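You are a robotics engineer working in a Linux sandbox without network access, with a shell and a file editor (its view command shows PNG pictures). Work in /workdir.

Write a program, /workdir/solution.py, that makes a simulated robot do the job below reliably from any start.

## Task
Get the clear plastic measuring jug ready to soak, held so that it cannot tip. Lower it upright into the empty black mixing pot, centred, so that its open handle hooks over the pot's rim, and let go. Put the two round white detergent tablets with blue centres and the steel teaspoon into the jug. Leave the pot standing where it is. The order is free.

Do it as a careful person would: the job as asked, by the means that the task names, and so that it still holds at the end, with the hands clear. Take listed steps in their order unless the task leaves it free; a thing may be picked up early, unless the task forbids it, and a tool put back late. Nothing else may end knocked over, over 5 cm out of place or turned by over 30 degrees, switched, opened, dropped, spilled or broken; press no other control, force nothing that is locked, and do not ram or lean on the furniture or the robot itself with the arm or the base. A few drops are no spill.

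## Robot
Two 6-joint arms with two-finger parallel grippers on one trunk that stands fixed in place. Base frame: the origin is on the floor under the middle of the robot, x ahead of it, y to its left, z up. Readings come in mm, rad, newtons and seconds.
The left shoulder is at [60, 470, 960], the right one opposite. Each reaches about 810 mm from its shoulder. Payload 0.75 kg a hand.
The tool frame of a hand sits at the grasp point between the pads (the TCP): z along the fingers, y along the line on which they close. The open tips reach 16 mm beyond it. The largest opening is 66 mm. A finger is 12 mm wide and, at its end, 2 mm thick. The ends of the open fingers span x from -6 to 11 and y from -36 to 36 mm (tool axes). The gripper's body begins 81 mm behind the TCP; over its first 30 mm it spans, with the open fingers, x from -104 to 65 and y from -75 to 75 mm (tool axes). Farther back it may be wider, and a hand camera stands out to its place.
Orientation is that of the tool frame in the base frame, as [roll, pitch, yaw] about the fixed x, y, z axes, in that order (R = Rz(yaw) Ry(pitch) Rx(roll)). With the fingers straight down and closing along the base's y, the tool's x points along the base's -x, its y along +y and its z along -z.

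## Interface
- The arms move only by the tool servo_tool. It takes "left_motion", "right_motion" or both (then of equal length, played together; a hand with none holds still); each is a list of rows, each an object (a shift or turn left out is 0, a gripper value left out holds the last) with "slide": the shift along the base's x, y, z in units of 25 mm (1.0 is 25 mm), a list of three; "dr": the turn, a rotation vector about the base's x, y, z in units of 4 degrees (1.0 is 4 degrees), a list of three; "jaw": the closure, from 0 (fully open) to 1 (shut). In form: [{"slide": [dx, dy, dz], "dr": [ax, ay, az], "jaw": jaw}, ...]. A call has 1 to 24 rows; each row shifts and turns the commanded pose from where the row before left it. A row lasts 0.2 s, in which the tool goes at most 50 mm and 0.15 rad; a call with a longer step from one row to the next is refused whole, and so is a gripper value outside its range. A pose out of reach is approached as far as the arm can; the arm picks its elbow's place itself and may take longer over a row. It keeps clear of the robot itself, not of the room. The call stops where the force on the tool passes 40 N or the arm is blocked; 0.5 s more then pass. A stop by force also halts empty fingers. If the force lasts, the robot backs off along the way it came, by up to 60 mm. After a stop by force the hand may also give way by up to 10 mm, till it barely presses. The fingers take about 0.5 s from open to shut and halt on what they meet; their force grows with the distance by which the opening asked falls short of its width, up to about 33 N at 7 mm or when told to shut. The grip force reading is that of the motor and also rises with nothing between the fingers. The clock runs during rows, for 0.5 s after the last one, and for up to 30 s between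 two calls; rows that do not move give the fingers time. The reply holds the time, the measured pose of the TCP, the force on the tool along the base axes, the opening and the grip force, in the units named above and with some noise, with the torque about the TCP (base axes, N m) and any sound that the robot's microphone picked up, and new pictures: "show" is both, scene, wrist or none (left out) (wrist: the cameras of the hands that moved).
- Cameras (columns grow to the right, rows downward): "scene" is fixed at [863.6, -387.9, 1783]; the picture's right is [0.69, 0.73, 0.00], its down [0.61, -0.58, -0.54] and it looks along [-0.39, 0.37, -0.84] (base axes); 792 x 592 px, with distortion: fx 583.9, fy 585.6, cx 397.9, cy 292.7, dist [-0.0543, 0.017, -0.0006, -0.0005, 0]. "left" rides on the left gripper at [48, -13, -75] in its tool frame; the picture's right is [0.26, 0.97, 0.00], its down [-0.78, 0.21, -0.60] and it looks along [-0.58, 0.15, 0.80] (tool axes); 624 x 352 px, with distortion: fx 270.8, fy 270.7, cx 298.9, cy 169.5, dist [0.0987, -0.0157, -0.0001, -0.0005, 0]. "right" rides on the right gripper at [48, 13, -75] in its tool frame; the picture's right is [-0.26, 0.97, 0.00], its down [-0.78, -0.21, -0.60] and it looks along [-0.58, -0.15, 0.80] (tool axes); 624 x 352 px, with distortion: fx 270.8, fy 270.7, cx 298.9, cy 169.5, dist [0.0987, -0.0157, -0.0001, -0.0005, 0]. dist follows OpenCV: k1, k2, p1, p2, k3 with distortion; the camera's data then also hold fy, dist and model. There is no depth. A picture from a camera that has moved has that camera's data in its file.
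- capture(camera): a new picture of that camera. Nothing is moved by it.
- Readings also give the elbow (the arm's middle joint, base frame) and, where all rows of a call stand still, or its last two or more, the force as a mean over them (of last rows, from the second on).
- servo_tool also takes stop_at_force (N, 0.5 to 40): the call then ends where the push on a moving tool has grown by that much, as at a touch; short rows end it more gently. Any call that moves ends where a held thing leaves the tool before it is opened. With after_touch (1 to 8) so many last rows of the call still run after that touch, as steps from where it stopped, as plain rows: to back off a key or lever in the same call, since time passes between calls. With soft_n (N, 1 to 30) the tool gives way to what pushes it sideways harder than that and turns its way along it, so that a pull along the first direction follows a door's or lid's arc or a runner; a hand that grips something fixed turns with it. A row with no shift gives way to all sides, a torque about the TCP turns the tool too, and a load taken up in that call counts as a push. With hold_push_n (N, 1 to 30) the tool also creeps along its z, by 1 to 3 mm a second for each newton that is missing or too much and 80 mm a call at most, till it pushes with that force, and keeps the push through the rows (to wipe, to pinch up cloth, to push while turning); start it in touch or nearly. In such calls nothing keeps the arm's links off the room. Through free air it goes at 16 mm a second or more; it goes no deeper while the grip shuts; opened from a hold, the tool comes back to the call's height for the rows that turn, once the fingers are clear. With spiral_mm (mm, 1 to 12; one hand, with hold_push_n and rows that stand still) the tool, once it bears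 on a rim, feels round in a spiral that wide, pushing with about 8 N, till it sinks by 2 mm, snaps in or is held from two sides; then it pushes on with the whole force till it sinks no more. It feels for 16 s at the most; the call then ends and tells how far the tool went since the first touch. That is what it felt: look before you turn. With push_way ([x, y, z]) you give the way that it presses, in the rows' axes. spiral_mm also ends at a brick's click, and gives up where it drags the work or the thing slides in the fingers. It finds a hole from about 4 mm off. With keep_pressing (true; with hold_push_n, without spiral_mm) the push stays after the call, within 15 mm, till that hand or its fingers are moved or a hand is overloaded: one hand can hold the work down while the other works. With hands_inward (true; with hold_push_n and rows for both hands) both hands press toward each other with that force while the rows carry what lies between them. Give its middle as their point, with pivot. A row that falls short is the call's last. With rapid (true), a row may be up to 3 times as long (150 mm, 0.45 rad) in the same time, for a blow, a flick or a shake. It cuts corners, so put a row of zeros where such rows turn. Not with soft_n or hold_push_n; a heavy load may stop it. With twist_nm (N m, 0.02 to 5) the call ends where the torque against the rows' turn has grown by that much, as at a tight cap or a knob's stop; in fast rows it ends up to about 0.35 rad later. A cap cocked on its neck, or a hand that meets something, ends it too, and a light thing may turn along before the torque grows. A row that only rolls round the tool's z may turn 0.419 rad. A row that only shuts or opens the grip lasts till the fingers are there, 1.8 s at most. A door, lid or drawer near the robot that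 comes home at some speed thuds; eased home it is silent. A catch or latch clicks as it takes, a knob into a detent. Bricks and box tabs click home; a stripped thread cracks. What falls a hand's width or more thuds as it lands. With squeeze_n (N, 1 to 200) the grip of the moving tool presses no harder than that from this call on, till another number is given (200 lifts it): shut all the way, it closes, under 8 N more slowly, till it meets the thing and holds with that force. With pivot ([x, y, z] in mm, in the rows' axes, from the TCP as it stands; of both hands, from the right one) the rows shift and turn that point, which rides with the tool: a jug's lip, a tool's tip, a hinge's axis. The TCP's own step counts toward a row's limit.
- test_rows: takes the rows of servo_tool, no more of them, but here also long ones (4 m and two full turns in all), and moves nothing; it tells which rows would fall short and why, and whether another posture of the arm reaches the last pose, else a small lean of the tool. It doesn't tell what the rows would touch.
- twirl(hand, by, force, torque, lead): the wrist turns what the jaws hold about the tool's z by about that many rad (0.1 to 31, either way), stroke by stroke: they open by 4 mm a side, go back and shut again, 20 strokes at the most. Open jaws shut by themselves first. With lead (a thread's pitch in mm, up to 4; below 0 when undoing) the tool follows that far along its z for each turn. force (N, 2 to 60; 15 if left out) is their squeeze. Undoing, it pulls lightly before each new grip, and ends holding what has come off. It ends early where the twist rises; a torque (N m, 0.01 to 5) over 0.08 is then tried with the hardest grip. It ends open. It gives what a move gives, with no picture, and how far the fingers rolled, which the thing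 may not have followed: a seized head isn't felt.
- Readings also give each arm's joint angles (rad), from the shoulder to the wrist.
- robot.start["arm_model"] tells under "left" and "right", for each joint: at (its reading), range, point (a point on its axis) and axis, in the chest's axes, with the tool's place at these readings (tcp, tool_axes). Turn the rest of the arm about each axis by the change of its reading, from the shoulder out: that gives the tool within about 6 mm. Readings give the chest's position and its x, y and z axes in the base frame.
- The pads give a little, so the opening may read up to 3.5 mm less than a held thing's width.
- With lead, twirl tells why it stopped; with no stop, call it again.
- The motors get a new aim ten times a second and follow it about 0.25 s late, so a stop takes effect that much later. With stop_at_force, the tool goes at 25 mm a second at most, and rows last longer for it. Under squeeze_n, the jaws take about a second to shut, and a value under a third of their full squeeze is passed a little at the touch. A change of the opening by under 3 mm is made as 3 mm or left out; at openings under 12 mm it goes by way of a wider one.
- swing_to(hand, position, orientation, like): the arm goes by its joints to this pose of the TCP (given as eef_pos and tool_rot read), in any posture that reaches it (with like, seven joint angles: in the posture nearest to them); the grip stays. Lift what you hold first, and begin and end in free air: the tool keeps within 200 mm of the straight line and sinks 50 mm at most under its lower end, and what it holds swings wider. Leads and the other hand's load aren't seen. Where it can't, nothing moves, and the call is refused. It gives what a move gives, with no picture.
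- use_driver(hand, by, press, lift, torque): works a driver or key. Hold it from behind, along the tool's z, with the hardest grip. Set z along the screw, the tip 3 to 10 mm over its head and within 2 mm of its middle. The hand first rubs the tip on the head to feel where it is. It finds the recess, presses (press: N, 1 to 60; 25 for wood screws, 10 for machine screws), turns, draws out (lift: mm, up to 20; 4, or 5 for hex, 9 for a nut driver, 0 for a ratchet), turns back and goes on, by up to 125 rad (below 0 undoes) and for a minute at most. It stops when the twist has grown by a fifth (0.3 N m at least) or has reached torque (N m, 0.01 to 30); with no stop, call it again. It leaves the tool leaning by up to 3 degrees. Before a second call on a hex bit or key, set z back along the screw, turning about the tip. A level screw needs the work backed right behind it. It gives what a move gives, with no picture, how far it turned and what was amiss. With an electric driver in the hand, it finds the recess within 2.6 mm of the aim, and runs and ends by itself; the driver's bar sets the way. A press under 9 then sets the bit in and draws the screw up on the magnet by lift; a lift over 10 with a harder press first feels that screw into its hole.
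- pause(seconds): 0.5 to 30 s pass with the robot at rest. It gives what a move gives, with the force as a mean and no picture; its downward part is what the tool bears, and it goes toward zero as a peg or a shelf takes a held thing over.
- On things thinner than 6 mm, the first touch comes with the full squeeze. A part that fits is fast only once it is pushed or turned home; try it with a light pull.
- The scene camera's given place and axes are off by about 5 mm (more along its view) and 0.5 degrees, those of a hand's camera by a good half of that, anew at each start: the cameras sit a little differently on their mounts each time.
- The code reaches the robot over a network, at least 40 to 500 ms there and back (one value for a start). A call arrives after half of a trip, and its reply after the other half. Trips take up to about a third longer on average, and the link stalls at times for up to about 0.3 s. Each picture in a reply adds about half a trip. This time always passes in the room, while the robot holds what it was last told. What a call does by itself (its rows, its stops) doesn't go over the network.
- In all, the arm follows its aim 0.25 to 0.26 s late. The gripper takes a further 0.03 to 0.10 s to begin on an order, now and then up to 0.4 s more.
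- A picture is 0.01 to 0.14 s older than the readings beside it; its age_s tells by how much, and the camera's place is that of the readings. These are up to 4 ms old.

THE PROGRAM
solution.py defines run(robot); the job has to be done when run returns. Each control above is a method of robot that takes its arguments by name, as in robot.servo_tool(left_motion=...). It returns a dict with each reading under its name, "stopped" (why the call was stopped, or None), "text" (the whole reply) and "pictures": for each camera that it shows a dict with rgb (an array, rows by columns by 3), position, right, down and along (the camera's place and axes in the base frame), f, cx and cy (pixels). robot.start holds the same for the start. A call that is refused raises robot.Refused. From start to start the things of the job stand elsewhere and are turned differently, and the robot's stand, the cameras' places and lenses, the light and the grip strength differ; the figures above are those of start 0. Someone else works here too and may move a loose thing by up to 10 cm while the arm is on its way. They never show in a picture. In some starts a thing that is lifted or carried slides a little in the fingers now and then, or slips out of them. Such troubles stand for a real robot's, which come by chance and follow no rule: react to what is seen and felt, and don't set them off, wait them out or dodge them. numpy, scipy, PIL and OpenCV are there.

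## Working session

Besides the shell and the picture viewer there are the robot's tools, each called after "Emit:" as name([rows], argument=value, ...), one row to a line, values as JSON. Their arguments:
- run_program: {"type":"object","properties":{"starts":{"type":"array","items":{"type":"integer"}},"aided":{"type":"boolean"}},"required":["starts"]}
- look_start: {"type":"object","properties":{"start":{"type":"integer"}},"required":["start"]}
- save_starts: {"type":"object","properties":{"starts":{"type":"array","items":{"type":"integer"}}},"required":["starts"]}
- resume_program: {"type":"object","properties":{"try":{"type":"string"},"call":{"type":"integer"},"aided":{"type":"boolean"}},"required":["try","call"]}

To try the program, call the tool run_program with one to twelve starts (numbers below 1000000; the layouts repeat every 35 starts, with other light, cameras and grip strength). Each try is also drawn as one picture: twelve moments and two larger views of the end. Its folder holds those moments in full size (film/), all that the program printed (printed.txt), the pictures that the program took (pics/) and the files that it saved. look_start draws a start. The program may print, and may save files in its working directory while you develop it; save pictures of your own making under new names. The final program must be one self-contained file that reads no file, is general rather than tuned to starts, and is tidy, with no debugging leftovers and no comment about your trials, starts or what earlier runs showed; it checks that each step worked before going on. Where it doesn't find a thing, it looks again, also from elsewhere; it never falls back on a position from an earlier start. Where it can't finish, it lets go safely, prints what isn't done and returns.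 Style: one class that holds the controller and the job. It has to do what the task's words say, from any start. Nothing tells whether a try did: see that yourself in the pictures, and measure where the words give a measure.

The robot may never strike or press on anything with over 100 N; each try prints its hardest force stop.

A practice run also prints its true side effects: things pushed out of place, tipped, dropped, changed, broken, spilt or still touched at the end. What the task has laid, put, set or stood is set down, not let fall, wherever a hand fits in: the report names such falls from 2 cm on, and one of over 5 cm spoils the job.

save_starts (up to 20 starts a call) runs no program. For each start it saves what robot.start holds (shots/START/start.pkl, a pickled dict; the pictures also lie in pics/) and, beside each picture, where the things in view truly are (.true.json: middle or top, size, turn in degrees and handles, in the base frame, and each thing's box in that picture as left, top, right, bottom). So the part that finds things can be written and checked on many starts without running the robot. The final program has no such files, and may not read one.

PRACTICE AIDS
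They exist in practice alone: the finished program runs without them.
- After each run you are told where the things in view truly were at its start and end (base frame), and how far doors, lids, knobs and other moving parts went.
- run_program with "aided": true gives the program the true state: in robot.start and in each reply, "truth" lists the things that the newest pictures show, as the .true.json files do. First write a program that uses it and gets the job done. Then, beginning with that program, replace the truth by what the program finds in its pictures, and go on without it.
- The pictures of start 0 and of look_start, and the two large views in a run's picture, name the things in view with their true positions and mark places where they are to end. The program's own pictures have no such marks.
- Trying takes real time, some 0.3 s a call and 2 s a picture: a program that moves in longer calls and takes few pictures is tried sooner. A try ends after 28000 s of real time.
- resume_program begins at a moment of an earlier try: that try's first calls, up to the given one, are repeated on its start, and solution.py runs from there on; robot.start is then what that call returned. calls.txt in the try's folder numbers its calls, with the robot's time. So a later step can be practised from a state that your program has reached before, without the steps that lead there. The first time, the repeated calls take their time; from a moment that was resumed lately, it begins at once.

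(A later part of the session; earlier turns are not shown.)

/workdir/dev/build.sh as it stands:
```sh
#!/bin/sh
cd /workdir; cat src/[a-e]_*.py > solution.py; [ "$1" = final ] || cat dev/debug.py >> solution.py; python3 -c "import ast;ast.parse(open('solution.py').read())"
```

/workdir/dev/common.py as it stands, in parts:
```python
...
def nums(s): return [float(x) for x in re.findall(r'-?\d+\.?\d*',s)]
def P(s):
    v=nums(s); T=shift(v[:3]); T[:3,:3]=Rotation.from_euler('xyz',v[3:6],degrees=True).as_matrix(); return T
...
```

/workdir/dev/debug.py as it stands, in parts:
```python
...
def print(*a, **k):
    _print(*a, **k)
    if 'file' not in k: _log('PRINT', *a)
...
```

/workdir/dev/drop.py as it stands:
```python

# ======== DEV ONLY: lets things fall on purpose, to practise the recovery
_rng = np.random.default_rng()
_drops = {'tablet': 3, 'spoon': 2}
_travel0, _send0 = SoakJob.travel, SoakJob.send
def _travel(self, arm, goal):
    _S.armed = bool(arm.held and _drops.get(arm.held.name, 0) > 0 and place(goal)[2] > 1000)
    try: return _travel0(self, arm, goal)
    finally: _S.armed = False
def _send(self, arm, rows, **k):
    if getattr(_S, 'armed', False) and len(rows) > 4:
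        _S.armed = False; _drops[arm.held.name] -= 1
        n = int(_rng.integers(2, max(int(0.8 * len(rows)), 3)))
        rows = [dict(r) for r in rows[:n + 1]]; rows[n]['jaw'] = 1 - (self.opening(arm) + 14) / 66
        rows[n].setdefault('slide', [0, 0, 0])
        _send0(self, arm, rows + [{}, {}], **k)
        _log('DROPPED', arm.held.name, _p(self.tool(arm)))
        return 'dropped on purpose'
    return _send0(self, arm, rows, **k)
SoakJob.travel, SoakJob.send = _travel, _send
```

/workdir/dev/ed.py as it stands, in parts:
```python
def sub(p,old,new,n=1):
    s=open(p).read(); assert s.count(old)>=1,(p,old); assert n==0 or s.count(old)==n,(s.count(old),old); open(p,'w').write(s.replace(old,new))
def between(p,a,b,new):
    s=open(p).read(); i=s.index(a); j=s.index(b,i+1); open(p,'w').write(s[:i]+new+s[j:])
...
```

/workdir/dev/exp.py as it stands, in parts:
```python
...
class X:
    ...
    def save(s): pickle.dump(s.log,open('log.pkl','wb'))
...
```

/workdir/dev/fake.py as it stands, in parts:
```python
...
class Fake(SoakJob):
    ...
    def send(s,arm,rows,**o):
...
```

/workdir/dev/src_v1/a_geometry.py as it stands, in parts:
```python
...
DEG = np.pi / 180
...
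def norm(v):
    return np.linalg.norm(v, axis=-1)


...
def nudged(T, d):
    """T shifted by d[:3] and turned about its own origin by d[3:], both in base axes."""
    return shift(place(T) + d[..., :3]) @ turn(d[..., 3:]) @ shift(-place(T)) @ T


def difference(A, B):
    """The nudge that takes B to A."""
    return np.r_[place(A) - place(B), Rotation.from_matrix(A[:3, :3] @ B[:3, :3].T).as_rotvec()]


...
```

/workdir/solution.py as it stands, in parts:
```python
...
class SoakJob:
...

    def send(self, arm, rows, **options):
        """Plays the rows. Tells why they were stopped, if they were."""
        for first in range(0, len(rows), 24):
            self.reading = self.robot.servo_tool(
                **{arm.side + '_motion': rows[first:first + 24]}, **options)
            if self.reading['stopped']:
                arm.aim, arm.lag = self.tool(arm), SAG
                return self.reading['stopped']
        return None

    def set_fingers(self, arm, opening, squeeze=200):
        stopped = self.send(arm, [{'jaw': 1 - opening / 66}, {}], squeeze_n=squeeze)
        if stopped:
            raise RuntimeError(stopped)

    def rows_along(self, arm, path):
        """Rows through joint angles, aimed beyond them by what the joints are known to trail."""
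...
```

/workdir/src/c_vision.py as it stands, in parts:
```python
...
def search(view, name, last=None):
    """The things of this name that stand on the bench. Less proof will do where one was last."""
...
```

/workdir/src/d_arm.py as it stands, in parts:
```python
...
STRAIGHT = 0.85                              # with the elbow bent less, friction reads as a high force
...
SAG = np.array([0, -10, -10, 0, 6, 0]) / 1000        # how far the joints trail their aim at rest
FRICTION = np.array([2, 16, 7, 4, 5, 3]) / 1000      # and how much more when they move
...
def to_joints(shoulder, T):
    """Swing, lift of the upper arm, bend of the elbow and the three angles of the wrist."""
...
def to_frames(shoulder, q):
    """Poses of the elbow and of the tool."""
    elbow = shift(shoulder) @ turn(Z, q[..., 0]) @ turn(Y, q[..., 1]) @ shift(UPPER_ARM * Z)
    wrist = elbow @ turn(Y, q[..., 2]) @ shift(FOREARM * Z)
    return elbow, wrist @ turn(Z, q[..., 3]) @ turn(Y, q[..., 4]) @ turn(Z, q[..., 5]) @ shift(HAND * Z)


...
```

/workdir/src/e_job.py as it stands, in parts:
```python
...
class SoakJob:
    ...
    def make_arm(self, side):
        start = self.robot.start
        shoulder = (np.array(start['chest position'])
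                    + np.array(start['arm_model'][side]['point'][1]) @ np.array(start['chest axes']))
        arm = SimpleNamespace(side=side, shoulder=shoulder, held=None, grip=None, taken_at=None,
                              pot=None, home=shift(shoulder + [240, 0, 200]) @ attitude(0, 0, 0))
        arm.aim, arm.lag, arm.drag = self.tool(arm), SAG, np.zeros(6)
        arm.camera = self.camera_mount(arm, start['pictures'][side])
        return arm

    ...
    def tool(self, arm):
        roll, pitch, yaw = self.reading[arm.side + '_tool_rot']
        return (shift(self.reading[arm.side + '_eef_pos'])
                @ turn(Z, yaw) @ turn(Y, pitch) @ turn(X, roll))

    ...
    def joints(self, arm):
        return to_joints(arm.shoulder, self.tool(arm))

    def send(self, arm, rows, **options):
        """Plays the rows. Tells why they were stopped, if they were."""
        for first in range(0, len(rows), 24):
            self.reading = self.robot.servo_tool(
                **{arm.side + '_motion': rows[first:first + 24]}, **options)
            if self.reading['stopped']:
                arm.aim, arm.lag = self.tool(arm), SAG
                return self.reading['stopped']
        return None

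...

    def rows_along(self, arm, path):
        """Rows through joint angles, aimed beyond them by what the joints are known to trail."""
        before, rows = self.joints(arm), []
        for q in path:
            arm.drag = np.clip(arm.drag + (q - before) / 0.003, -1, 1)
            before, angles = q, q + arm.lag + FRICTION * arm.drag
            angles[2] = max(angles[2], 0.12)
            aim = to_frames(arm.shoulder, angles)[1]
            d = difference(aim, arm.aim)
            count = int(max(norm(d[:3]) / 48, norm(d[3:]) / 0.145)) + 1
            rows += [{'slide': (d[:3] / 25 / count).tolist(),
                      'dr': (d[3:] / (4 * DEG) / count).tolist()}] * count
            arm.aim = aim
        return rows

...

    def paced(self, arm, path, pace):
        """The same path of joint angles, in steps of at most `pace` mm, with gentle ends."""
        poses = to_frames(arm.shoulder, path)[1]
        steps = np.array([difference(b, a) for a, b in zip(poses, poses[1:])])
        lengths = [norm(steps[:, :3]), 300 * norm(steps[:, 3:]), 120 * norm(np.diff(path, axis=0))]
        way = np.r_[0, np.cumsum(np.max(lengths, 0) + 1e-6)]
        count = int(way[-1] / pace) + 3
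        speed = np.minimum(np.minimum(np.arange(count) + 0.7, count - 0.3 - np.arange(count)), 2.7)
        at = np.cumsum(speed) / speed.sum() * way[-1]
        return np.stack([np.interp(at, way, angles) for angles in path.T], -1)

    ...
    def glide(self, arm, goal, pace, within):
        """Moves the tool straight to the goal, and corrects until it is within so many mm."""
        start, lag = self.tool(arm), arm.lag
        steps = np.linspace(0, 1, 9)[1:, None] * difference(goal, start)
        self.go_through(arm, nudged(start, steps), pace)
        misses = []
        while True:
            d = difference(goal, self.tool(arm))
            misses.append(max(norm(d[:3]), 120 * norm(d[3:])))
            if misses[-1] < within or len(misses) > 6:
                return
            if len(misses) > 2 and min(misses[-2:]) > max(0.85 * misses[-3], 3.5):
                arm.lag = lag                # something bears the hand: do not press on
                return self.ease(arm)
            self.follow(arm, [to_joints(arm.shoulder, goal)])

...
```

```bash
cd /workdir; cat > dev/lags.py <<'E'
exec(open('/workdir/dev/common.py').read())
for run in sys.argv[1:]:
    L=open(f'/workdir/runs/{run}/log.txt').read().split('\n'); print(run)
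    for a,b in zip(L,L[1:]):
        if 'STOPPED' in a: print(a[:80])
        m=re.search(r'c(\d+) +> (travel|glide) (\w+) (\[[^]]*\])',a); n=re.search(r' at (\[[^]]*\]) (\[[^]]*\]) lag (\[[^]]*\])',b)
        if m and n and m[3]=='right':
            sh=np.array([60,-470,960.]); T=P(m[4]); q=to_joints(sh,T); lag=np.array(nums(n[3]))/1000
            d=difference(to_frames(sh,q+lag)[1],to_frames(sh,q+SAG)[1])
            print(f'c{m[1]:3s} {m[2]:6s}',np.round(q*10).astype(int),'err',np.round(nums(n[1])).astype(int),'lag',np.round(lag*1000).astype(int),'cart',np.round(d[:3]).astype(int),np.round(d[3:]/DEG,1))
E
python3 dev/lags.py 021_start74 | cut -c1-150; python3 dev/lags.py 019_start41 | cut -c1-150 | sed -n '1,3p;7,40p'
```

```text
021_start74
c15  travel [  6   5   8   3  16 -14] err [-1 -1  0] lag [  3 -15  -2  -9  -7   1] cart [1 0 0] [-0.1 -0.6 -0.3]
c57  travel [ 0 -1 14  0 19  0] err [-2  0  4] lag [-1 -4 -1 -3 -3 -2] cart [ 2 -1 -4] [-0.1  0.3  0. ]
c60  travel [ 9  6  8  2 11 23] err [ 1  0 -9] lag [ -5 -18  10  13 -20 -11] cart [2 0 0] [ 1.  -0.2  0. ]
c63  travel [ 6  8  8  2 13 -1] err [ 1 -1 -3] lag [ -1 -11 -11   6   3  -4] cart [0 1 1] [ 0.4 -0.1  0.1]
c65  travel [7 8 9 0 9 0] err [ 0 -2 -1] lag [  2 -10 -15  -2   4   2] cart [0 2 2] [ 0.2 -0.3  0.1]
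c67  glide  [7 9 9 0 9 0] err [-1  0  0] lag [  1  -7 -27  -1  12   1] cart [2 2 4] [ 0.2 -0.4  0. ]
c71  glide  [ 7 10  8  0  9  0] err [0 1 0] lag [  0  -9 -25  -3  11   6] cart [2 1 4] [ 0.3 -0.4 -0.2]
c75  travel [10  7  8  0  9  0] err [-1  1  8] lag [ -3 -17 -14   1   5  -6] cart [ 1 -1  6] [ 0.5 -0.5  0.1]
c77  glide  [10  7  8  0  9  0] err [0 1 0] lag [ -4 -18 -15   4   9  -4] cart [ 1 -2  6] [ 0.5 -0.2 -0.1]
c78  glide  [10  7 10  0  8  0] err [ 0 -1 -1] lag [ -1 -16 -25  -1  16  -1] cart [1 0 9] [ 0.5 -0.4 -0. ]
c83  travel [ 9  6  8  2 11 23] err [-1 -1 -2] lag [ -5 -30   0  12 -17 -13] cart [ 1 -1 10] [ 1.7 -1.   0.1]
c86  travel [ 6  8  8  1 11  2] err [ 1 -1  6] lag [ -3 -13 -20   7   6  -5] cart [2 1 6] [ 0.6 -0.5  0.1]
c88  travel [ 6  9 10 -1  6  1] err [ 1 -1  2] lag [ -1  -9 -25   6  13  -5] cart [2 1 5] [ 0.3 -0.2  0.1]
c90  glide  [ 6 10  8 -1  6  1] err [-1 -1 -2] lag [  0  -6 -33   3  17  -3] cart [3 2 6] [ 0.3 -0.4  0. ]
c93  glide  [ 6 11  7 -1  6  1] err [-1 -1 -2] lag [  0  -5 -38   1  17   0] cart [3 2 7] [ 0.4 -0.5 -0.1]
c97  travel [10  7  8  0  9  0] err [1 2 4] lag [ -2 -23 -20   0   9  -4] cart [ 0 -1 12] [ 0.8 -0.8  0.1]
c99  glide  [10  7  8  0  9  0] err [0 0 2] lag [ -3 -17 -22   0  15   0] cart [ 1 -2  9] [ 0.5 -0.4 -0.2]
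c101 glide  [10  7 10  0  8  0] err [1 0 0] lag [ -1 -16 -15   2  11  -2] cart [ 0 -1  5] [ 0.3 -0.2  0. ]
c106 travel [ 9  6  7  2 11 23] err [0 0 1] lag [ -3 -31   8   6 -18  -8] cart [ 0 -2  8] [ 1.4 -0.9 -0.1]
c109 travel [ 6  7  9 -2 11 25] err [-1 -1  6] lag [ -2 -25  12   6 -26  -5] cart [1 1 3] [ 1.  -1.   0.4]
c111 travel [ 8 10  8 -7 14 19] err [-1  1 -1] lag [ -4 -17  -4   5 -10  -6] cart [2 0 1] [ 0.6 -0.1  0.6]
c113 glide  [ 7 10  8 -7 13 19] err [ 0  1 -2] lag [ -5 -19  -8   9  -4  -6] cart [2 0 3] [ 0.8 -0.1  0.2]
c115 glide  [ 7 10  8 -7 13 19] err [ 0 -1 -1] lag [ -3 -28 -11   6  -2  -2] cart [2 1 9] [ 1.2 -0.7  0.2]
c120 glide  [ 7 10  8 -7 13 19] err [1 0 5] lag [ -3 -28 -11   6  -2  -2] cart [ 2  1 10] [ 1.2 -0.8  0.1]
c141 travel [ 9  6  8  3  9 27] err [2 0 4] lag [ -5 -37  17  11 -29 -14] cart [ 1 -3 10] [ 1.7 -1.2 -0.3]
c145 glide  [ 9  6  9  3  9 27] err [-1  0  2] lag [ -5 -36  18   9 -30 -11] cart [ 1 -3  9] [ 1.6 -1.1 -0.4]
c146 glide  [ 9  6 12  4  6 25] err [ 0 -2  0] lag [ -4 -16  -2  22 -17 -19] cart [3 0 4] [ 1.3 -0.6 -0.3]
c151 travel [10  6  8  0 11 26] err [-1  3  0] lag [ -6 -31  15  18 -30 -16] cart [0 0 6] [ 1.7 -0.7  0.6]
c153 travel [ 0 -1 14  0 19  0] err [-2  2  4] lag [  0 -10   6   4 -11  -4] cart [ 2  1 -5] [ 0.2 -0.1  0.3]
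019_start41
c17  travel [  6   4  11   5  15 -13] err [ 0 -1  0] lag [  4  -9 -12  -7   4   0] cart [0 1 0] [-0.2 -0.4  0.1]
c48  travel [ 0 -1 14  0 19  0] err [-2 -1  6] lag [ 0 -2 -3  1 -1  1] cart [ 2  0 -4] [ 0.1  0.4 -0. ]
c58  glide  [ 6  9  9 -1 11  3] err [ 0  0 -2] lag [ -5  -8 -25   8  16  -9] cart [2 0 4] [0.4 0.1 0.1]
c61  glide  [ 6  9  9 -1 11  3] err [-1  0  2] lag [ -4 -14 -20  10   5 -11] cart [3 1 6] [ 0.8 -0.4  0.2]
 102.1 c66      STOPPED stopped in row 5 (right hand): the held thing left the t
c68  travel [ 0 -1 14  0 19  0] err [-2  4 14] lag [ -3 -15  44  -9 -22  -5] cart [ -1  -2 -14] [-0.5  1.2 -0. ]
c71  travel [ 8  6  9  6 11 18] err [ 7 -2 -7] lag [ -6 -36  70  41 -53 -50] cart [-1 -2 -8] [ 1.5 -0.1 -0. ]
c74  travel [ 6  7  9  1 14  0] err [-4  2 -2] lag [  2 -22  38   6 -26 -16] cart [-5 -1 -9] [0.1 0.3 0.8]
c76  travel [ 6  8  9  0 12 -1] err [-6  0  0] lag [  2  -6  10  -7 -11   1] cart [-1 -1 -9] [-0.6  0.1  0.1]
c78  glide  [ 6  9  9  0 11 -1] err [ 0 -1  0] lag [ 4 -2  2 -9 -4  7] cart [-2  0 -8] [-0.7  0.3 -0.1]
c81  glide  [ 6  9  9  0 11 -1] err [1 1 0] lag [  5  -3   2 -12   0   8] cart [-3 -1 -8] [-0.9  0.3 -0. ]
c85  travel [10  7  7  0 10  0] err [3 1 5] lag [  6 -16  18 -10  -5  11] cart [-3 -1 -7] [-0.6  0.2 -0.2]
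c89  glide  [11  7  7  0 10  0] err [ 0  2 -1] lag [  5 -20  20  -8  -2   7] cart [-3 -2 -6] [-0.7  0.2 -0.1]
c90  glide  [11  7  9  0  8  0] err [-1 -1  2] lag [  3 -19  16 -15  -9  13] cart [-1 -2 -4] [-0.3 -0.3 -0.3]
c95  travel [ 9  5  9  6 11 18] err [ 1  2 -3] lag [ -7 -42  70  43 -50 -46] cart [-2 -3 -5] [ 1.7  0.1 -0.1]
c98  travel [ 5  8  8  3 11  9] err [-2  0  5] lag [ -8 -23  42  38 -24 -42] cart [-3 -2 -8] [1.  0.5 0.9]
c100 travel [ 6  8 10 -1  6  1] err [-3 -4 -3] lag [ -1 -11  13   9  -5 -10] cart [-3 -1 -8] [-0.2  0.6  0.3]
c102 glide  [ 6 10  9  0  6  1] err [-2  0 -1] lag [ 0 -7  3 -1 -1  2] cart [-2 -1 -7] [-0.3  0.5 -0.1]
c105 glide  [ 6 10  8  0  6  1] err [ 1  0 -2] lag [ 1 -5 -6  2  5  0] cart [-1  0 -5] [-0.1  0.4  0. ]
c110 travel [11  7  8  0  9  0] err [2 2 4] lag [  6 -30  30 -12 -14   9] cart [-3 -3 -3] [-0.2 -0.3 -0.1]
c112 glide  [10  7  8  0  9  0] err [0 0 1] lag [  6 -22  26  -9  -6   8] cart [-4 -2 -6] [-0.7  0.2 -0.1]
c114 glide  [10  7  9  0  8  0] err [-1  1 -3] lag [  6 -26  17 -20  -5  19] cart [-3 -3  0] [-0.2 -0.4 -0.4]
c119 travel [ 9  5  9  6 11 18] err [ 1  2 -1] lag [ -6 -46  70  38 -54 -42] cart [-2 -3 -3] [ 1.9 -0.2 -0.3]
c122 travel [ 4  8  8 -1 10 22] err [-6  4  2] lag [-14 -40  69  45 -70 -41] cart [-2 -2 -6] [ 1.8 -0.8  1.2]
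c124 travel [ 6  9  9 -7 11 18] err [-6 -2 -4] lag [-10 -20  29  30 -43 -18] cart [ -1   1 -10] [1.4 1.1 1.6]
c126 glide  [ 5 10  8 -7 10 17] err [ 0  1 -1] lag [ -8 -16  21  25 -30  -7] cart [-2  0 -8] [1.4 0.8 0.7]
c129 glide  [ 5 10  8 -7 10 17] err [-1  0  0] lag [ -9 -14  16  26 -30  -6] cart [-1  0 -8] [1.5 0.7 0.6]
c145 travel [10  6  8  3 10 27] err [6 3 6] lag [ -6 -65  70  37 -70 -38] cart [-3 -5 10] [ 3.1 -1.2  0.2]
c149 glide  [10  6  8  3 10 28] err [-4 -5 43] lag [ -6 -65  70  37 -70 -38] cart [-3 -5 10] [ 3.1 -1.1  0.2]
c153 glide  [10  6 11  4  7 26] err [-1 -2  0] lag [ -6 -31  67  70 -70 -70] cart [-1 -4 -8] [ 1.9 -0.3 -0.1]
c159 travel [ 9  5  9  4 10 27] err [-2  5  0] lag [ -7 -55  70  60 -70 -68] cart [-4 -3  5] [ 3.1 -1.2  1. ]
c161 travel [ 0 -1 14  0 19  0] err [ 0 11  8] lag [  1 -27  64  12 -40 -23] cart [ -2   2 -17] [0.6 0.6 1.6]
```

```bash
cd /workdir; for r in 018_start11 019_start44 019_start45 021_start71 021_start73; do python3 dev/lags.py $r | python3 -c "
import sys,re,numpy as np
np.set_printoptions(precision=1,suppress=True)
seg=[[]]
for l in sys.stdin:
    if 'STOPPED' in l: seg.append([])
    m=re.search(r'glide.*cart \[([^]]*)\] \[([^]]*)\]',l)
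    if m: seg[-1].append([float(x) for x in (m[1]+' '+m[2]).split()])
print('$r',[(len(s),np.median(s,0)) for s in seg if s])"; done; grep -l "force on the tool" runs/01*/log.txt | tr '\n' ' '
```

```text
018_start11 [(15, array([ 1. ,  2. , -1. ,  1.2, -1. ,  0.4])), (4, array([ 1. ,  2. , -3.5,  0.6, -0.5, -0.4]))]
019_start44 [(2, array([ 3. ,  3. ,  0. ,  1. , -0.1,  0.2])), (12, array([ 0. ,  0. , -8. ,  0.7, -1.5, -0.2]))]
019_start45 [(11, array([ 2. ,  4. ,  1. ,  0. , -1. , -0.4])), (5, array([ 2. ,  1. , -7. ,  0.3, -0.6,  0.5]))]
021_start71 [(6, array([ 3. ,  1.5,  1. ,  0. , -0.9, -0.1])), (2, array([-3. , -1. , -1. ,  0. , -2. , -0.1])), (8, array([ 2. ,  3. , -3.5,  1.4, -1.4,  0.2]))]
021_start73 [(10, array([ 2. ,  4. ,  2. ,  0.6, -1.1, -0.1])), (4, array([ -1. ,  -1. , -10. ,   0.2,   0.4,   0.2]))]
runs/016_start19/log.txt runs/016_start8/log.txt runs/017_start19/log.txt runs/017_start8/log.txt 
```

```bash
cd /workdir; cat > dev/lagcmp.py <<'E'
exec(open('/workdir/dev/common.py').read())
E=[]; R=[]
for f in sorted(glob.glob('/workdir/runs/0[12][019]_*/log.txt')):
    if '/010' in f or '/011' in f: continue
    L=open(f).read().split('\n'); last={}; st=False
    for a,b in zip(L,L[1:]):
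        if 'STOPPED' in a: last={}; st=True
        m=re.search(r'c(\d+) +> (travel|glide) (\w+) (\[[^]]*\])',a); n=re.search(r' at (\[[^]]*\]) (\[[^]]*\]) lag (\[[^]]*\])',b)
        if m and n:
            sh=np.array([60,-470 if m[3]=='right' else 470,960.]); T=P(m[4]); q=to_joints(sh,T); lag=np.array(nums(n[3]))/1000
            if np.abs(lag).max()>0.069: last.pop(m[3],None); continue
            e=np.r_[nums(n[1]),np.array(nums(n[2]))*DEG]; true=lag+0.3*(q-to_joints(sh,nudged(T,e)))
            F=lambda l: to_frames(sh,q+l)[1]
            cart=difference(F(true),F(SAG))
            if not st: R.append(np.r_[q,true,cart])
            if m[3] in last and m[2]=='travel':
                pl,pc=last[m[3]]
                ej=difference(F(pl),F(true)); ec=pc-cart; eh=(ej+ec)/2
                E.append([x for v in (ej,ec,eh,cart) for x in (norm(v[:3]),norm(v[3:])/DEG)]+[st])
            last[m[3]]=(lag,difference(F(lag),F(SAG)))
E=np.array(E); R=np.array(R); print(len(E),'joint, cart, half, none')
for s in (0,1): print(np.percentile(E[E[:,-1]==s][:,:-1],[50,90,99,100],axis=0))
np.save('/tmp/R.npy',R)
E
python3 dev/lagcmp.py
```

```text
726 joint, cart, half, none
[[ 4.4  1.1  3.9  1.1  4.   1.1  4.4  1. ]
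 [ 8.7  2.4  8.8  2.2  7.9  2.2  8.7  1.8]
 [12.3  4.1 13.1  3.  11.1  3.1 11.4  2.6]
 [17.7  5.2 20.4  3.7 15.   4.  16.5  2.8]]
[[ 5.7  1.4  4.2  1.6  5.1  1.4  8.8  1.1]
 [11.4  3.6  8.1  2.5  8.5  2.4 12.4  2.2]
 [14.5  5.3 12.3  3.4 12.2  4.  19.   2.3]
 [15.4  5.5 12.7  3.5 12.7  4.3 21.1  2.3]]
```

```bash
cd /workdir; cp -r src /tmp/src_021; python3 - <<'E'
import sys; sys.path.insert(0,'dev')
from ed import *
sub(J,"arm.aim, arm.lag, arm.drag = self.tool(arm), SAG, np.zeros(6)","arm.aim, arm.trail, arm.drag = self.tool(arm), np.zeros(6), np.zeros(6)")
sub(J,"""                arm.aim, arm.lag = self.tool(arm), SAG
""","""                arm.aim = self.aim_for(arm, self.joints(arm))
""")
between(J,"    def rows_along(self, arm, path):","    def paced(",'''    def aim_for(self, arm, q):
        """The pose to command so that the soft joints come to rest at these angles."""
        return nudged(to_frames(arm.shoulder, q + SAG + FRICTION * arm.drag)[1], arm.trail)

    def rows_along(self, arm, path):
        """Rows that lead through a list of joint angles."""
        before, rows = self.joints(arm), []
        for q in path:
            arm.drag = np.clip(arm.drag + (q - before) / 0.003, -1, 1)
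            before, aim = q, self.aim_for(arm, q)
            d = difference(aim, arm.aim)
            count = int(max(norm(d[:3]) / 48, norm(d[3:]) / 0.145)) + 1
            rows += [{'slide': (d[:3] / 25 / count).tolist(),
                      'dr': (d[3:] / (4 * DEG) / count).tolist()}] * count
            arm.aim = aim
        return rows

    def follow(self, arm, path, learn=0.7):
        """Runs through joint angles, and learns how far the tool trails its aim."""
        for _ in range(6):
            stopped = self.send(arm, self.rows_along(arm, path))
            if not stopped or 'force' not in stopped or self.joints(arm)[2] > STRAIGHT:
                break
            path = path[norm(path - self.joints(arm)).argmin():]
        if stopped or 'leant on' in self.reading['text']:
            raise RuntimeError(stopped or f'the {arm.side} arm touches something')
        miss = difference(to_frames(arm.shoulder, path[-1])[1], self.tool(arm))
        arm.trail = arm.trail + learn * miss
        if norm(miss[:3]) > 30 or norm(miss[3:]) > 10 * DEG:
            raise RuntimeError(f'the {arm.side} hand has not got where it was sent')

''')
sub(J,"start, lag = self.tool(arm), arm.lag","start, trail = self.tool(arm), arm.trail")
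sub(J,"                arm.lag = lag                # something","                arm.trail = trail            # something")
E
cat dev/ed.py; grep -n "lag" src/*.py dev/fake.py dev/debug.py | cut -c1-160; sed -n 1,60p dev/fake.py
```

```text
def sub(p,old,new,n=1):
    s=open(p).read(); assert s.count(old)>=1,(p,old); assert n==0 or s.count(old)==n,(s.count(old),old); open(p,'w').write(s.replace(old,new))
def between(p,a,b,new):
    s=open(p).read(); i=s.index(a); j=s.index(b,i+1); open(p,'w').write(s[:i]+new+s[j:])
G,H,V,A,J=['/workdir/src/'+n for n in('a_geometry.py','b_shapes.py','c_vision.py','d_arm.py','e_job.py')]
dev/debug.py:73:    _log(f'at {d[:3]} {d[3:]/DEG} lag {arm.lag*1000} F {np.array(self.reading[arm.side+"_force"])} w {self.opening(arm)}')
"""kinematic fake robot with truth vision: checks planners + true clearances. usage: fake.py a b [seed]"""
import sys,time,pickle,json,glob
exec(''.join(open(f).read() for f in sorted(glob.glob('/workdir/src/[a-e]_*.py'))))
np.set_printoptions(precision=1,suppress=True,linewidth=200)
SAG=np.zeros(6); FRICTION=np.zeros(6)
def truth(t):
    a=t['yaw']*DEG; c=np.array(t['centre'][:2]+[860.])
    if 'jug' in t['name']: c-=14*np.array([np.cos(a),np.sin(a),0])
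    return shift(c)@turn(Z,a*('jug' in t['name'] or 'spoon' in t['name']))
def tilt(T): return np.degrees(np.arccos(min(1,-T[2,2])))
def box_gap(P,B,half):
    d=np.abs(apply(inverse(B),P))-half; return (norm(np.maximum(d,0))+np.minimum(d.max(-1),0)).min()
class Fake(SoakJob):
    def __init__(s,i,seed=None):
        st=pickle.load(open(f'/workdir/shots/{i}/start.pkl','rb')); tt=json.load(open(f'/workdir/shots/{i}/pics/000_scene.true.json'))['things']
        super().__init__(SimpleNamespace(start=st,Refused=KeyError)); s.reading=dict(st,text=''); s.out=''; s.worst={}; s.phase=''
        s.world=[found(n,OUTLINES[n],truth(t),1) for n in('pot','jug','tablet','spoon') for t in tt if n in t['name'] and 'size' in t]
        c=next(t for t in tt if 'tablet' in t['name'] and t.get('yaw')==45); s.box=(shift([c['centre'][0]+297,c['centre'][1]+240,935.])@turn(Z,45*DEG),np.array([182,138,75]))
        if seed is not None:
            r=np.random.default_rng(seed*100+i)
            for _ in range(200):
                th=s.world[r.integers(len(s.world))]; a=r.uniform(0,6.28); T=shift(r.uniform(40,100)*np.array([np.cos(a),np.sin(a),0]))@th.pose
                P=np.concatenate([apply(T,circle(8)*rad+x*X+5*Z) for x,rad,h in DRUMS[th.name]]); s.things=s.world
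                q=apply(inverse(s.box[0]),P) if s.box else None
                if s.gap(s.arms[0],P,[th])>12 and (not s.box or (box_gap(P,*s.box)>15 and s.on_bench(P))): th.pose=T; s.out+=f'[{th.name}>{place(T)[:2].round()}] '; break
    def on_bench(s,P):
        q=apply(inverse(s.box[0]),P); return (q[:,0]>-568).all() and (q[:,1]<435).all()
    def send(s,arm,rows,**o):
        T=s.tool(arm)
        for r in rows:
            if 'jaw' in r:
                w=66*(1-r['jaw']); s.reading[arm.side+'_width']=w if w>0 else {'jug':3.8,'tablet':38.,'spoon':5.}[s.target.name]
            if 'slide' in r:
                T=nudged(T,np.r_[np.array(r['slide'])*25,np.array(r['dr'])*4*DEG])
                hp=hand_points(s.opening(arm)); skip=[t for t in s.things if t is getattr(s,'target',None) or (s.phase=='in' and t.name in('jug','pot'))]
                g={'things':s.clearance(arm,T,hp,skip,bench=0),'slack':100*slack(arm.shoulder,T),'bend':100*to_joints(arm.shoulder,T)[2],'body-bench':apply(T,hp[hp[:,2]<-50])[:,2].min()-860}
                if s.box: g['carcass']=box_gap(apply(T,s.body(arm)),*s.box)
                for k,v in g.items():
                    if sys._getframe(3).f_code.co_name!='park' and v<s.worst.get(k,(1e9,))[0]: s.worst[k]=(v,sys._getframe(2).f_code.co_name+'/'+sys._getframe(3).f_code.co_name+'/'+getattr(getattr(s,'target',None),'name',''))
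        s.reading[arm.side+'_eef_pos']=place(T); s.reading[arm.side+'_tool_rot']=Rotation.from_matrix(T[:3,:3]).as_euler('xyz')
    def look(s,v=None): return None
    def survey(s,needed):
        for a in s.arms: s.park(a); a.pot=None
        s.things=[t for t in s.world if not getattr(t,'gone',0)]; jug,pot=s.thing('jug'),s.thing('pot'); s.target=None; s.pot_afar=pot.pose
        if norm(place(jug.pose-pot.pose))<50: s.seat=inverse(pot.pose)@jug.pose
    def refind(s,view,thing,prior,off,askew): return thing.pose
    def refind_stack(s,view,off,askew): return s.thing('pot').pose,1
    def look_at_load(s,arm): return None
    def jug_from_pot(s,c,e,off): return e
    def feel_down(s,arm,goal,h,l,f): s.glide(arm,shift((-10 if h<0 else 0)*Z)@goal,5,2)
    def size_up(s,arm,thing,g): s.target=thing; super().size_up(arm,thing,g)
    def grip(s,arm,thing,g):
        super().grip(arm,thing,g); s.out+=f"| {thing.name[:3]} {arm.side[0]} t{tilt(g):.0f}"+(f" c{np.degrees(np.arcsin(abs(g[2,1]))):.0f}" if thing.name=='spoon' else '')+' '
    def put_in_jug(s,arm): s.phase='in'; super().put_in_jug(arm); s.phase=''
    def let_go(s,arm):
        if arm.held and arm.held.name!='jug' and s.phase: arm.held.gone=1; s.out+=f"low{apply(s.tool(arm)@arm.grip,BODIES[arm.held.name])[:,2].min()-place(s.thing('jug').pose)[2]:.0f} "
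        super().let_go(arm)
if __name__=='__main__':
  import builtins
  for i in range(int(sys.argv[1]),int(sys.argv[2])):
```

```bash
cd /workdir; python3 - <<'E'
import sys; sys.path.insert(0,'dev')
from ed import *
between(J,"    def send(self, arm, rows, **options):","    def set_fingers(",'''    def send(self, arm, rows, **options):
        """Plays the rows. Tells why they were stopped, if they were."""
        for first in range(0, len(rows), 24):
            try:
                self.reading = self.robot.servo_tool(
                    **{arm.side + '_motion': rows[first:first + 24]}, **options)
                stopped = self.reading['stopped']
            except self.robot.Refused as refusal:
                stopped = f'a move was refused: {refusal}'
            if stopped:
                arm.drag = np.zeros(6)
                arm.aim = self.aim_for(arm, self.joints(arm))
                return stopped
        return None

''')
sub('dev/debug.py',"lag {arm.lag*1000}","lag {np.r_[arm.trail[:3],arm.trail[3:]/DEG]}")
sub('dev/drop.py',"        return 'dropped on purpose'","        arm.drag = np.zeros(6); arm.aim = self.aim_for(arm, self.joints(arm))\n        return 'dropped on purpose'")
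E
sh dev/build.sh; cat dev/drop.py >> solution.py; OMP_NUM_THREADS=1 python3 dev/fake.py 0 3 | cut -c1-200; for s in 80 81 82 83 84 85 86 87; do grep -m1 -A12 DROPPED runs/022_start$s/log.txt | grep "DROPPED\|TRUTH" | sed -E 's/jug[^;]*;//; s/\{.tilt.: ([0-9]+)\}/t\1/g; s/yaw [-0-9.]*//g; s/ +/ /g' | cut -c1-180; done
```

```text
 0 | jug l t36 | tab r t12 low114 | tab r t48 low114 | spo r t40 c3 low68  
 1 | jug l t48 | tab r t12 low109 | tab r t27 low104 | spo r t40 c21 low50  !body-bench 11 go_through/glide/spoon 
 2 | jug l t36 | tab r t0 low112 | tab r t39 low121 | spo r t35 c0 low69  
 114.5 c72 DROPPED tablet [536.5 -245.8 974.3 | -177.7 4.7 -149.4]
 130.8 c67 DROPPED tablet [445.3 -171.9 1088.8 | 174.6 3.3 156.6]
 135.2 c74 DROPPED tablet [416.2 151.3 1116.0 | 177.4 52.7 -134.1]
 118.0 c74 DROPPED tablet [406.7 -134.1 1132.5 | 169.7 7.7 152.6]
 116.8 c75 DROPPED tablet [367.5 -14.0 1131.2 | 164.7 27.0 -175.7]
 124.1 c83 DROPPED tablet [464.9 -103.1 1131.4 | -178.2 29.8 -111.5]
 127.6 c72 DROPPED tablet [371.4 -28.9 1131.4 | 178.6 25.6 -128.8]
 119.0 c73 DROPPED tablet [436.7 -108.9 1130.8 | 167.9 -23.3 108.6]
```

Emit:
run_program(starts=[80,81,82,83,84,85,86,87], aided=true)

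```text
start 80: the program ran to its end; ended at 367 s after 221 calls; force stops 0; side effects: none; picture: runs/023_start80/film.png
truly, at the start (base frame, mm): measuring jug middle [535.0, 218.0, 932.0], turned 90.0 degrees; mixing pot middle [478.0, -17.0, 927.0], turned 52.0 degrees; detergent tablet middle [643.0, -92.0, 868.0], turned 45.0 degrees; detergent tablet middle [551.0, -238.0, 868.0], turned 114.0 degrees; teaspoon middle [697.0, -220.0, 867.0], turned 162.0 degrees
truly, at the end (base frame, mm): measuring jug middle [481.0, -6.0, 961.0], turned 83.0 degrees; mixing pot middle [479.0, -24.0, 927.0], turned 50.0 degrees; detergent tablet middle [586.0, -66.0, 868.0], turned -7.0 degrees; detergent tablet middle [692.0, -90.0, 880.0], turned -136.0 degrees; teaspoon middle [487.0, -19.0, 943.0], turned 141.0 degrees
truly, parts that move: front right carcass screw slides from -1 (shut) to 23 (open) mm: 0 at the start, 0 to 0 on the way, 0 at the end; back right carcass screw slides from -1 (shut) to 23 (open) mm: 0 at the start, 0 to 0 on the way, 0 at the end; vice jaw slides from -2 (shut) to 55 (open) mm: -2 at the start, -2 to -2 on the way, -2 at the end; vice handle turns from 0 (shut) to 4900 (open) degrees: 0 at the start, 0 to 0 on the way, 0 at the end; sealant gun rod slides from -1 (shut) to 70 (open) mm: -0 at the start, -0 to -0 on the way, -0 at the end; sealant gun trigger slides from 0 (shut) to 20 (open) mm: -0 at the start, -0 to -0 on the way, -0 at the end
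Trouble: dropped on purpose
Trouble: the right hand has not got where it was sent
Trouble: the right hand has not got where it was sent
Trouble: the spoon is not where it was
Trouble: dropped on purpose
Trouble: dropped on purpose
Trouble: no hand can take the tablet to the jug
Trouble: no hand can take the tablet to the jug
Not done: 2 tablet(s) not put into the jug; 1 spoon(s) not put into the jug

start 81: the program ran to its end; ended at 659 s after 365 calls; force stops 0; side effects: wash tablet on the floor; picture: runs/023_start81/film.png
truly, at the start (base frame, mm): measuring jug middle [491.0, 92.0, 932.0], turned -156.0 degrees; mixing pot middle [424.0, -128.0, 927.0], turned 132.0 degrees; detergent tablet middle [643.0, -163.0, 868.0], turned 45.0 degrees; detergent tablet middle [489.0, -235.0, 868.0], turned 118.0 degrees; teaspoon middle [698.0, -238.0, 867.0], turned 71.0 degrees
truly, at the end (base frame, mm): measuring jug middle [405.0, -127.0, 952.0], turned -176.0 degrees; mixing pot middle [424.0, -127.0, 927.0], turned 132.0 degrees; detergent tablet middle [400.0, -122.0, 892.0], turned -45.0 degrees; detergent tablet middle [608.0, -570.0, 8.0], turned -62.0 degrees; teaspoon middle [439.0, -140.0, 935.0], turned -153.0 degrees
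truly, parts that move: front right carcass screw slides from -1 (shut) to 23 (open) mm: 0 at the start, 0 to 0 on the way, 0 at the end; back right carcass screw slides from -1 (shut) to 23 (open) mm: 0 at the start, 0 to 0 on the way, 0 at the end; vice jaw slides from -2 (shut) to 55 (open) mm: -2 at the start, -2 to -2 on the way, -2 at the end; vice handle turns from 0 (shut) to 4900 (open) degrees: 0 at the start, 0 to 0 on the way, 0 at the end; sealant gun rod slides from -1 (shut) to 70 (open) mm: -0 at the start, -0 to -0 on the way, -0 at the end
Trouble: dropped on purpose
Trouble: dropped on purpose
Trouble: dropped on purpose
Trouble: dropped on purpose
Trouble: dropped on purpose
Trouble: no hand can take the spoon to the jug
Done: the jug stands in the pot, with both tablets and the teaspoon in it.

start 82: the program ran to its end; ended at 510 s after 251 calls; force stops 0; side effects: wash tablet on the floor; teaspoon on the floor; teaspoon was dropped, not set down; wash tablet was dropped, not set down; picture: runs/023_start82/film.png
truly, at the start (base frame, mm): measuring jug middle [592.0, 264.0, 932.0], turned -35.0 degrees; mixing pot middle [380.0, 223.0, 927.0], turned -139.0 degrees; detergent tablet middle [643.0, 120.0, 868.0], turned 45.0 degrees; detergent tablet middle [444.0, 102.0, 868.0], turned -82.0 degrees; teaspoon middle [587.0, -1.0, 867.0], turned -176.0 degrees
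truly, at the end (base frame, mm): measuring jug middle [396.0, 232.0, 952.0], turned 16.0 degrees; mixing pot middle [380.0, 223.0, 927.0], turned -139.0 degrees; detergent tablet middle [505.0, 155.0, 880.0], turned 18.0 degrees; detergent tablet middle [138.0, -293.0, 8.0], turned 96.0 degrees; teaspoon middle [338.0, -938.0, 7.0], turned -72.0 degrees
truly, parts that move: front right carcass screw slides from -1 (shut) to 23 (open) mm: 0 at the start, 0 to 0 on the way, 0 at the end; back right carcass screw slides from -1 (shut) to 23 (open) mm: 0 at the start, 0 to 0 on the way, 0 at the end; vice jaw slides from -2 (shut) to 55 (open) mm: -2 at the start, -2 to -2 on the way, -2 at the end; vice handle turns from 0 (shut) to 4900 (open) degrees: 0 at the start, 0 to 0 on the way, 0 at the end; sealant gun rod slides from -1 (shut) to 70 (open) mm: -0 at the start, -0 to -0 on the way, -0 at the end
Trouble: dropped on purpose
Trouble: dropped on purpose
Trouble: dropped on purpose
Trouble: the tablet is not where it was
Trouble: dropped on purpose
Trouble: the tablet is not where it was
Trouble: the tablet is not where it was
Trouble: the tablet is not where it was
Trouble: the tablet is not where it was
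Not done: 1 tablet(s) not put into the jug; 1 spoon(s) not put into the jug

start 83: the program ran to its end; ended at 491 s after 287 calls; force stops 0; side effects: wash tablet on the floor; wash tablet was dropped, not set down; picture: runs/023_start83/film.png
truly, at the start (base frame, mm): measuring jug middle [504.0, 127.0, 932.0], turned 17.0 degrees; mixing pot middle [373.0, -67.0, 927.0], turned -147.0 degrees; detergent tablet middle [643.0, -163.0, 868.0], turned 45.0 degrees; detergent tablet middle [488.0, -170.0, 868.0], turned 99.0 degrees; teaspoon middle [598.0, -274.0, 867.0], turned 84.0 degrees
truly, at the end (base frame, mm): measuring jug middle [371.0, -53.0, 952.0], turned 29.0 degrees; mixing pot middle [356.0, -61.0, 927.0], turned -152.0 degrees; detergent tablet middle [350.0, -251.0, 8.0], turned 115.0 degrees; teaspoon middle [360.0, -58.0, 935.0], turned 110.0 degrees
truly, parts that move: front right carcass screw slides from -1 (shut) to 23 (open) mm: 0 at the start, 0 to 0 on the way, 0 at the end; vice jaw slides from -2 (shut) to 55 (open) mm: -2 at the start, -2 to -2 on the way, -2 at the end; sealant gun rod slides from -1 (shut) to 70 (open) mm: -0 at the start, -0 to -0 on the way, -0 at the end; back right carcass screw slides from -1 (shut) to 23 (open) mm: 0 at the start, 0 to 0 on the way, 0 at the end; vice handle turns from 0 (shut) to 4900 (open) degrees: 0 at the start, 0 to 0 on the way, 0 at the end
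Trouble: dropped on purpose
Trouble: a pose is out of reach
Trouble: dropped on purpose
Trouble: dropped on purpose
Trouble: the spoon is not where it was
Trouble: dropped on purpose
Trouble: dropped on purpose
Done: the jug stands in the pot, with both tablets and the teaspoon in it.

start 84: the program ran to its end; ended at 351 s after 206 calls; force stops 0; side effects: wash tablet on the floor; teaspoon on the floor; wash tablet was dropped, not set down; picture: runs/023_start84/film.png
truly, at the start (base frame, mm): measuring jug middle [561.0, 81.0, 932.0], turned -141.0 degrees; mixing pot middle [350.0, 19.0, 927.0], turned 42.0 degrees; detergent tablet middle [643.0, -92.0, 868.0], turned 45.0 degrees; detergent tablet middle [460.0, -71.0, 868.0], turned 37.0 degrees; teaspoon middle [614.0, -272.0, 867.0], turned -76.0 degrees
truly, at the end (base frame, mm): measuring jug middle [335.0, 6.0, 960.0], turned -144.0 degrees; mixing pot middle [350.0, 17.0, 927.0], turned 42.0 degrees; teaspoon middle [704.0, -587.0, 7.0], turned 102.0 degrees
truly, parts that move: front right carcass screw slides from -1 (shut) to 23 (open) mm: 0 at the start, 0 to 0 on the way, 0 at the end; back right carcass screw slides from -1 (shut) to 23 (open) mm: 0 at the start, 0 to 0 on the way, 0 at the end; vice jaw slides from -2 (shut) to 55 (open) mm: -2 at the start, -2 to -2 on the way, -2 at the end; vice handle turns from 0 (shut) to 4900 (open) degrees: 0 at the start, 0 to 0 on the way, 0 at the end; sealant gun rod slides from -1 (shut) to 70 (open) mm: -0 at the start, -0 to -0 on the way, -0 at the end
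Trouble: dropped on purpose
Trouble: dropped on purpose
Trouble: dropped on purpose
Trouble: dropped on purpose
Not done: 1 tablet(s) not put into the jug; 1 spoon(s) not put into the jug

start 85: the program ran to its end; ended at 309 s after 185 calls; force stops 0; side effects: wash tablet on the floor; wash tablet on the floor; teaspoon on the floor; picture: runs/023_start85/film.png
truly, at the start (base frame, mm): measuring jug middle [597.0, 145.0, 932.0], turned 48.0 degrees; mixing pot middle [443.0, -11.0, 927.0], turned -39.0 degrees; detergent tablet middle [643.0, -92.0, 868.0], turned 45.0 degrees; detergent tablet middle [528.0, -135.0, 868.0], turned -157.0 degrees; teaspoon middle [574.0, -259.0, 867.0], turned 127.0 degrees
truly, at the end (base frame, mm): measuring jug middle [451.0, 2.0, 962.0], turned 54.0 degrees; mixing pot middle [441.0, -14.0, 927.0], turned -40.0 degrees; teaspoon middle [643.0, -227.0, 7.0], turned 82.0 degrees
truly, parts that move: front right carcass screw slides from -1 (shut) to 23 (open) mm: 0 at the start, 0 to 0 on the way, 0 at the end; back right carcass screw slides from -1 (shut) to 23 (open) mm: 0 at the start, 0 to 0 on the way, 0 at the end; vice jaw slides from -2 (shut) to 55 (open) mm: -2 at the start, -2 to -2 on the way, -2 at the end; vice handle turns from 0 (shut) to 4900 (open) degrees: 0 at the start, 0 to 0 on the way, 0 at the end; sealant gun rod slides from -1 (shut) to 70 (open) mm: -0 at the start, -0 to -0 on the way, -0 at the end
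Trouble: dropped on purpose
Trouble: dropped on purpose
Trouble: dropped on purpose
Trouble: dropped on purpose
Not done: 2 tablet(s) not put into the jug; 1 spoon(s) not put into the jug

start 86: the program ran to its end; ended at 793 s after 425 calls; force stops 0; side effects: wash tablet on the floor; teaspoon on the floor; wash tablet was dropped, not set down; picture: runs/023_start86/film.png
truly, at the start (base frame, mm): measuring jug middle [571.0, 129.0, 932.0], turned -60.0 degrees; mixing pot middle [323.0, 62.0, 927.0], turned -31.0 degrees; detergent tablet middle [608.0, -57.0, 868.0], turned 45.0 degrees; detergent tablet middle [486.0, -115.0, 868.0], turned 82.0 degrees; teaspoon middle [646.0, -165.0, 867.0], turned 102.0 degrees; vice handle middle [497.0, -507.0, 777.0], turned to 0.0 degrees (shut 0.0, open 4900.0); vice jaw middle [582.0, -422.0, 813.0], slid to -2.0 (shut -2.0, open 55.0)
truly, at the end (base frame, mm): measuring jug middle [301.0, 72.0, 962.0], turned -57.0 degrees; mixing pot middle [291.0, 88.0, 927.0], turned -46.0 degrees; detergent tablet middle [272.0, 101.0, 902.0], turned 68.0 degrees; vice handle middle [497.0, -507.0, 777.0], turned to 0.0 degrees (shut 0.0, open 4900.0)
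truly, parts that move: vice handle turns from 0 (shut) to 4900 (open) degrees: 0 at the start, 0 to 0 on the way, 0 at the end; vice jaw slides from -2 (shut) to 55 (open) mm: -2 at the start, -2 to -2 on the way, -2 at the end; front right carcass screw slides from -1 (shut) to 23 (open) mm: 0 at the start, 0 to 0 on the way, 0 at the end; back right carcass screw slides from -1 (shut) to 23 (open) mm: 0 at the start, 0 to 0 on the way, 0 at the end; front left carcass screw slides from -1 (shut) to 23 (open) mm: 0 at the start, 0 to 0 on the way, 0 at the end; sealant gun rod slides from -1 (shut) to 70 (open) mm: -0 at the start, -0 to -0 on the way, -0 at the end; sealant gun trigger slides from 0 (shut) to 20 (open) mm: -0 at the start, -0 to -0 on the way, -0 at the end; back left carcass screw slides from -1 (shut) to 23 (open) mm: 0 at the start, 0 to 0 on the way, 0 at the end
Trouble: the jug is not where it was
Trouble: dropped on purpose
Trouble: dropped on purpose
Trouble: dropped on purpose
Trouble: dropped on purpose
Trouble: the pot is not where it was
Trouble: dropped on purpose
Trouble: the spoon is not in the fingers
Not done: 1 tablet(s) not put into the jug; 1 spoon(s) not put into the jug

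start 87: the program ran to its end; ended at 492 s after 282 calls; force stops 0; side effects: teaspoon on the floor; picture: runs/023_start87/film.png
truly, at the start (base frame, mm): measuring jug middle [512.0, 212.0, 932.0], turned -117.0 degrees; mixing pot middle [387.0, 0.0, 927.0], turned -126.0 degrees; detergent tablet middle [643.0, -92.0, 868.0], turned 45.0 degrees; detergent tablet middle [513.0, -72.0, 868.0], turned 137.0 degrees; teaspoon middle [701.0, -254.0, 867.0], turned 58.0 degrees
truly, at the end (base frame, mm): measuring jug middle [380.0, -21.0, 962.0], turned -118.0 degrees; mixing pot middle [388.0, -4.0, 927.0], turned -128.0 degrees; detergent tablet middle [385.0, -33.0, 902.0], turned 84.0 degrees; detergent tablet middle [365.0, 5.0, 901.0], turned 120.0 degrees
truly, parts that move: front right carcass screw slides from -1 (shut) to 23 (open) mm: 0 at the start, 0 to 0 on the way, 0 at the end; back right carcass screw slides from -1 (shut) to 23 (open) mm: 0 at the start, 0 to 0 on the way, 0 at the end; vice jaw slides from -2 (shut) to 55 (open) mm: -2 at the start, -2 to -2 on the way, -2 at the end; sealant gun rod slides from -1 (shut) to 70 (open) mm: -0 at the start, -0 to -0 on the way, -0 at the end; vice handle turns from 0 (shut) to 4900 (open) degrees: 0 at the start, 0 to 0 on the way, 0 at the end
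Trouble: dropped on purpose
Trouble: dropped on purpose
Trouble: dropped on purpose
Trouble: dropped on purpose
Trouble: dropped on purpose
Not done: 1 spoon(s) not put into the jug
```

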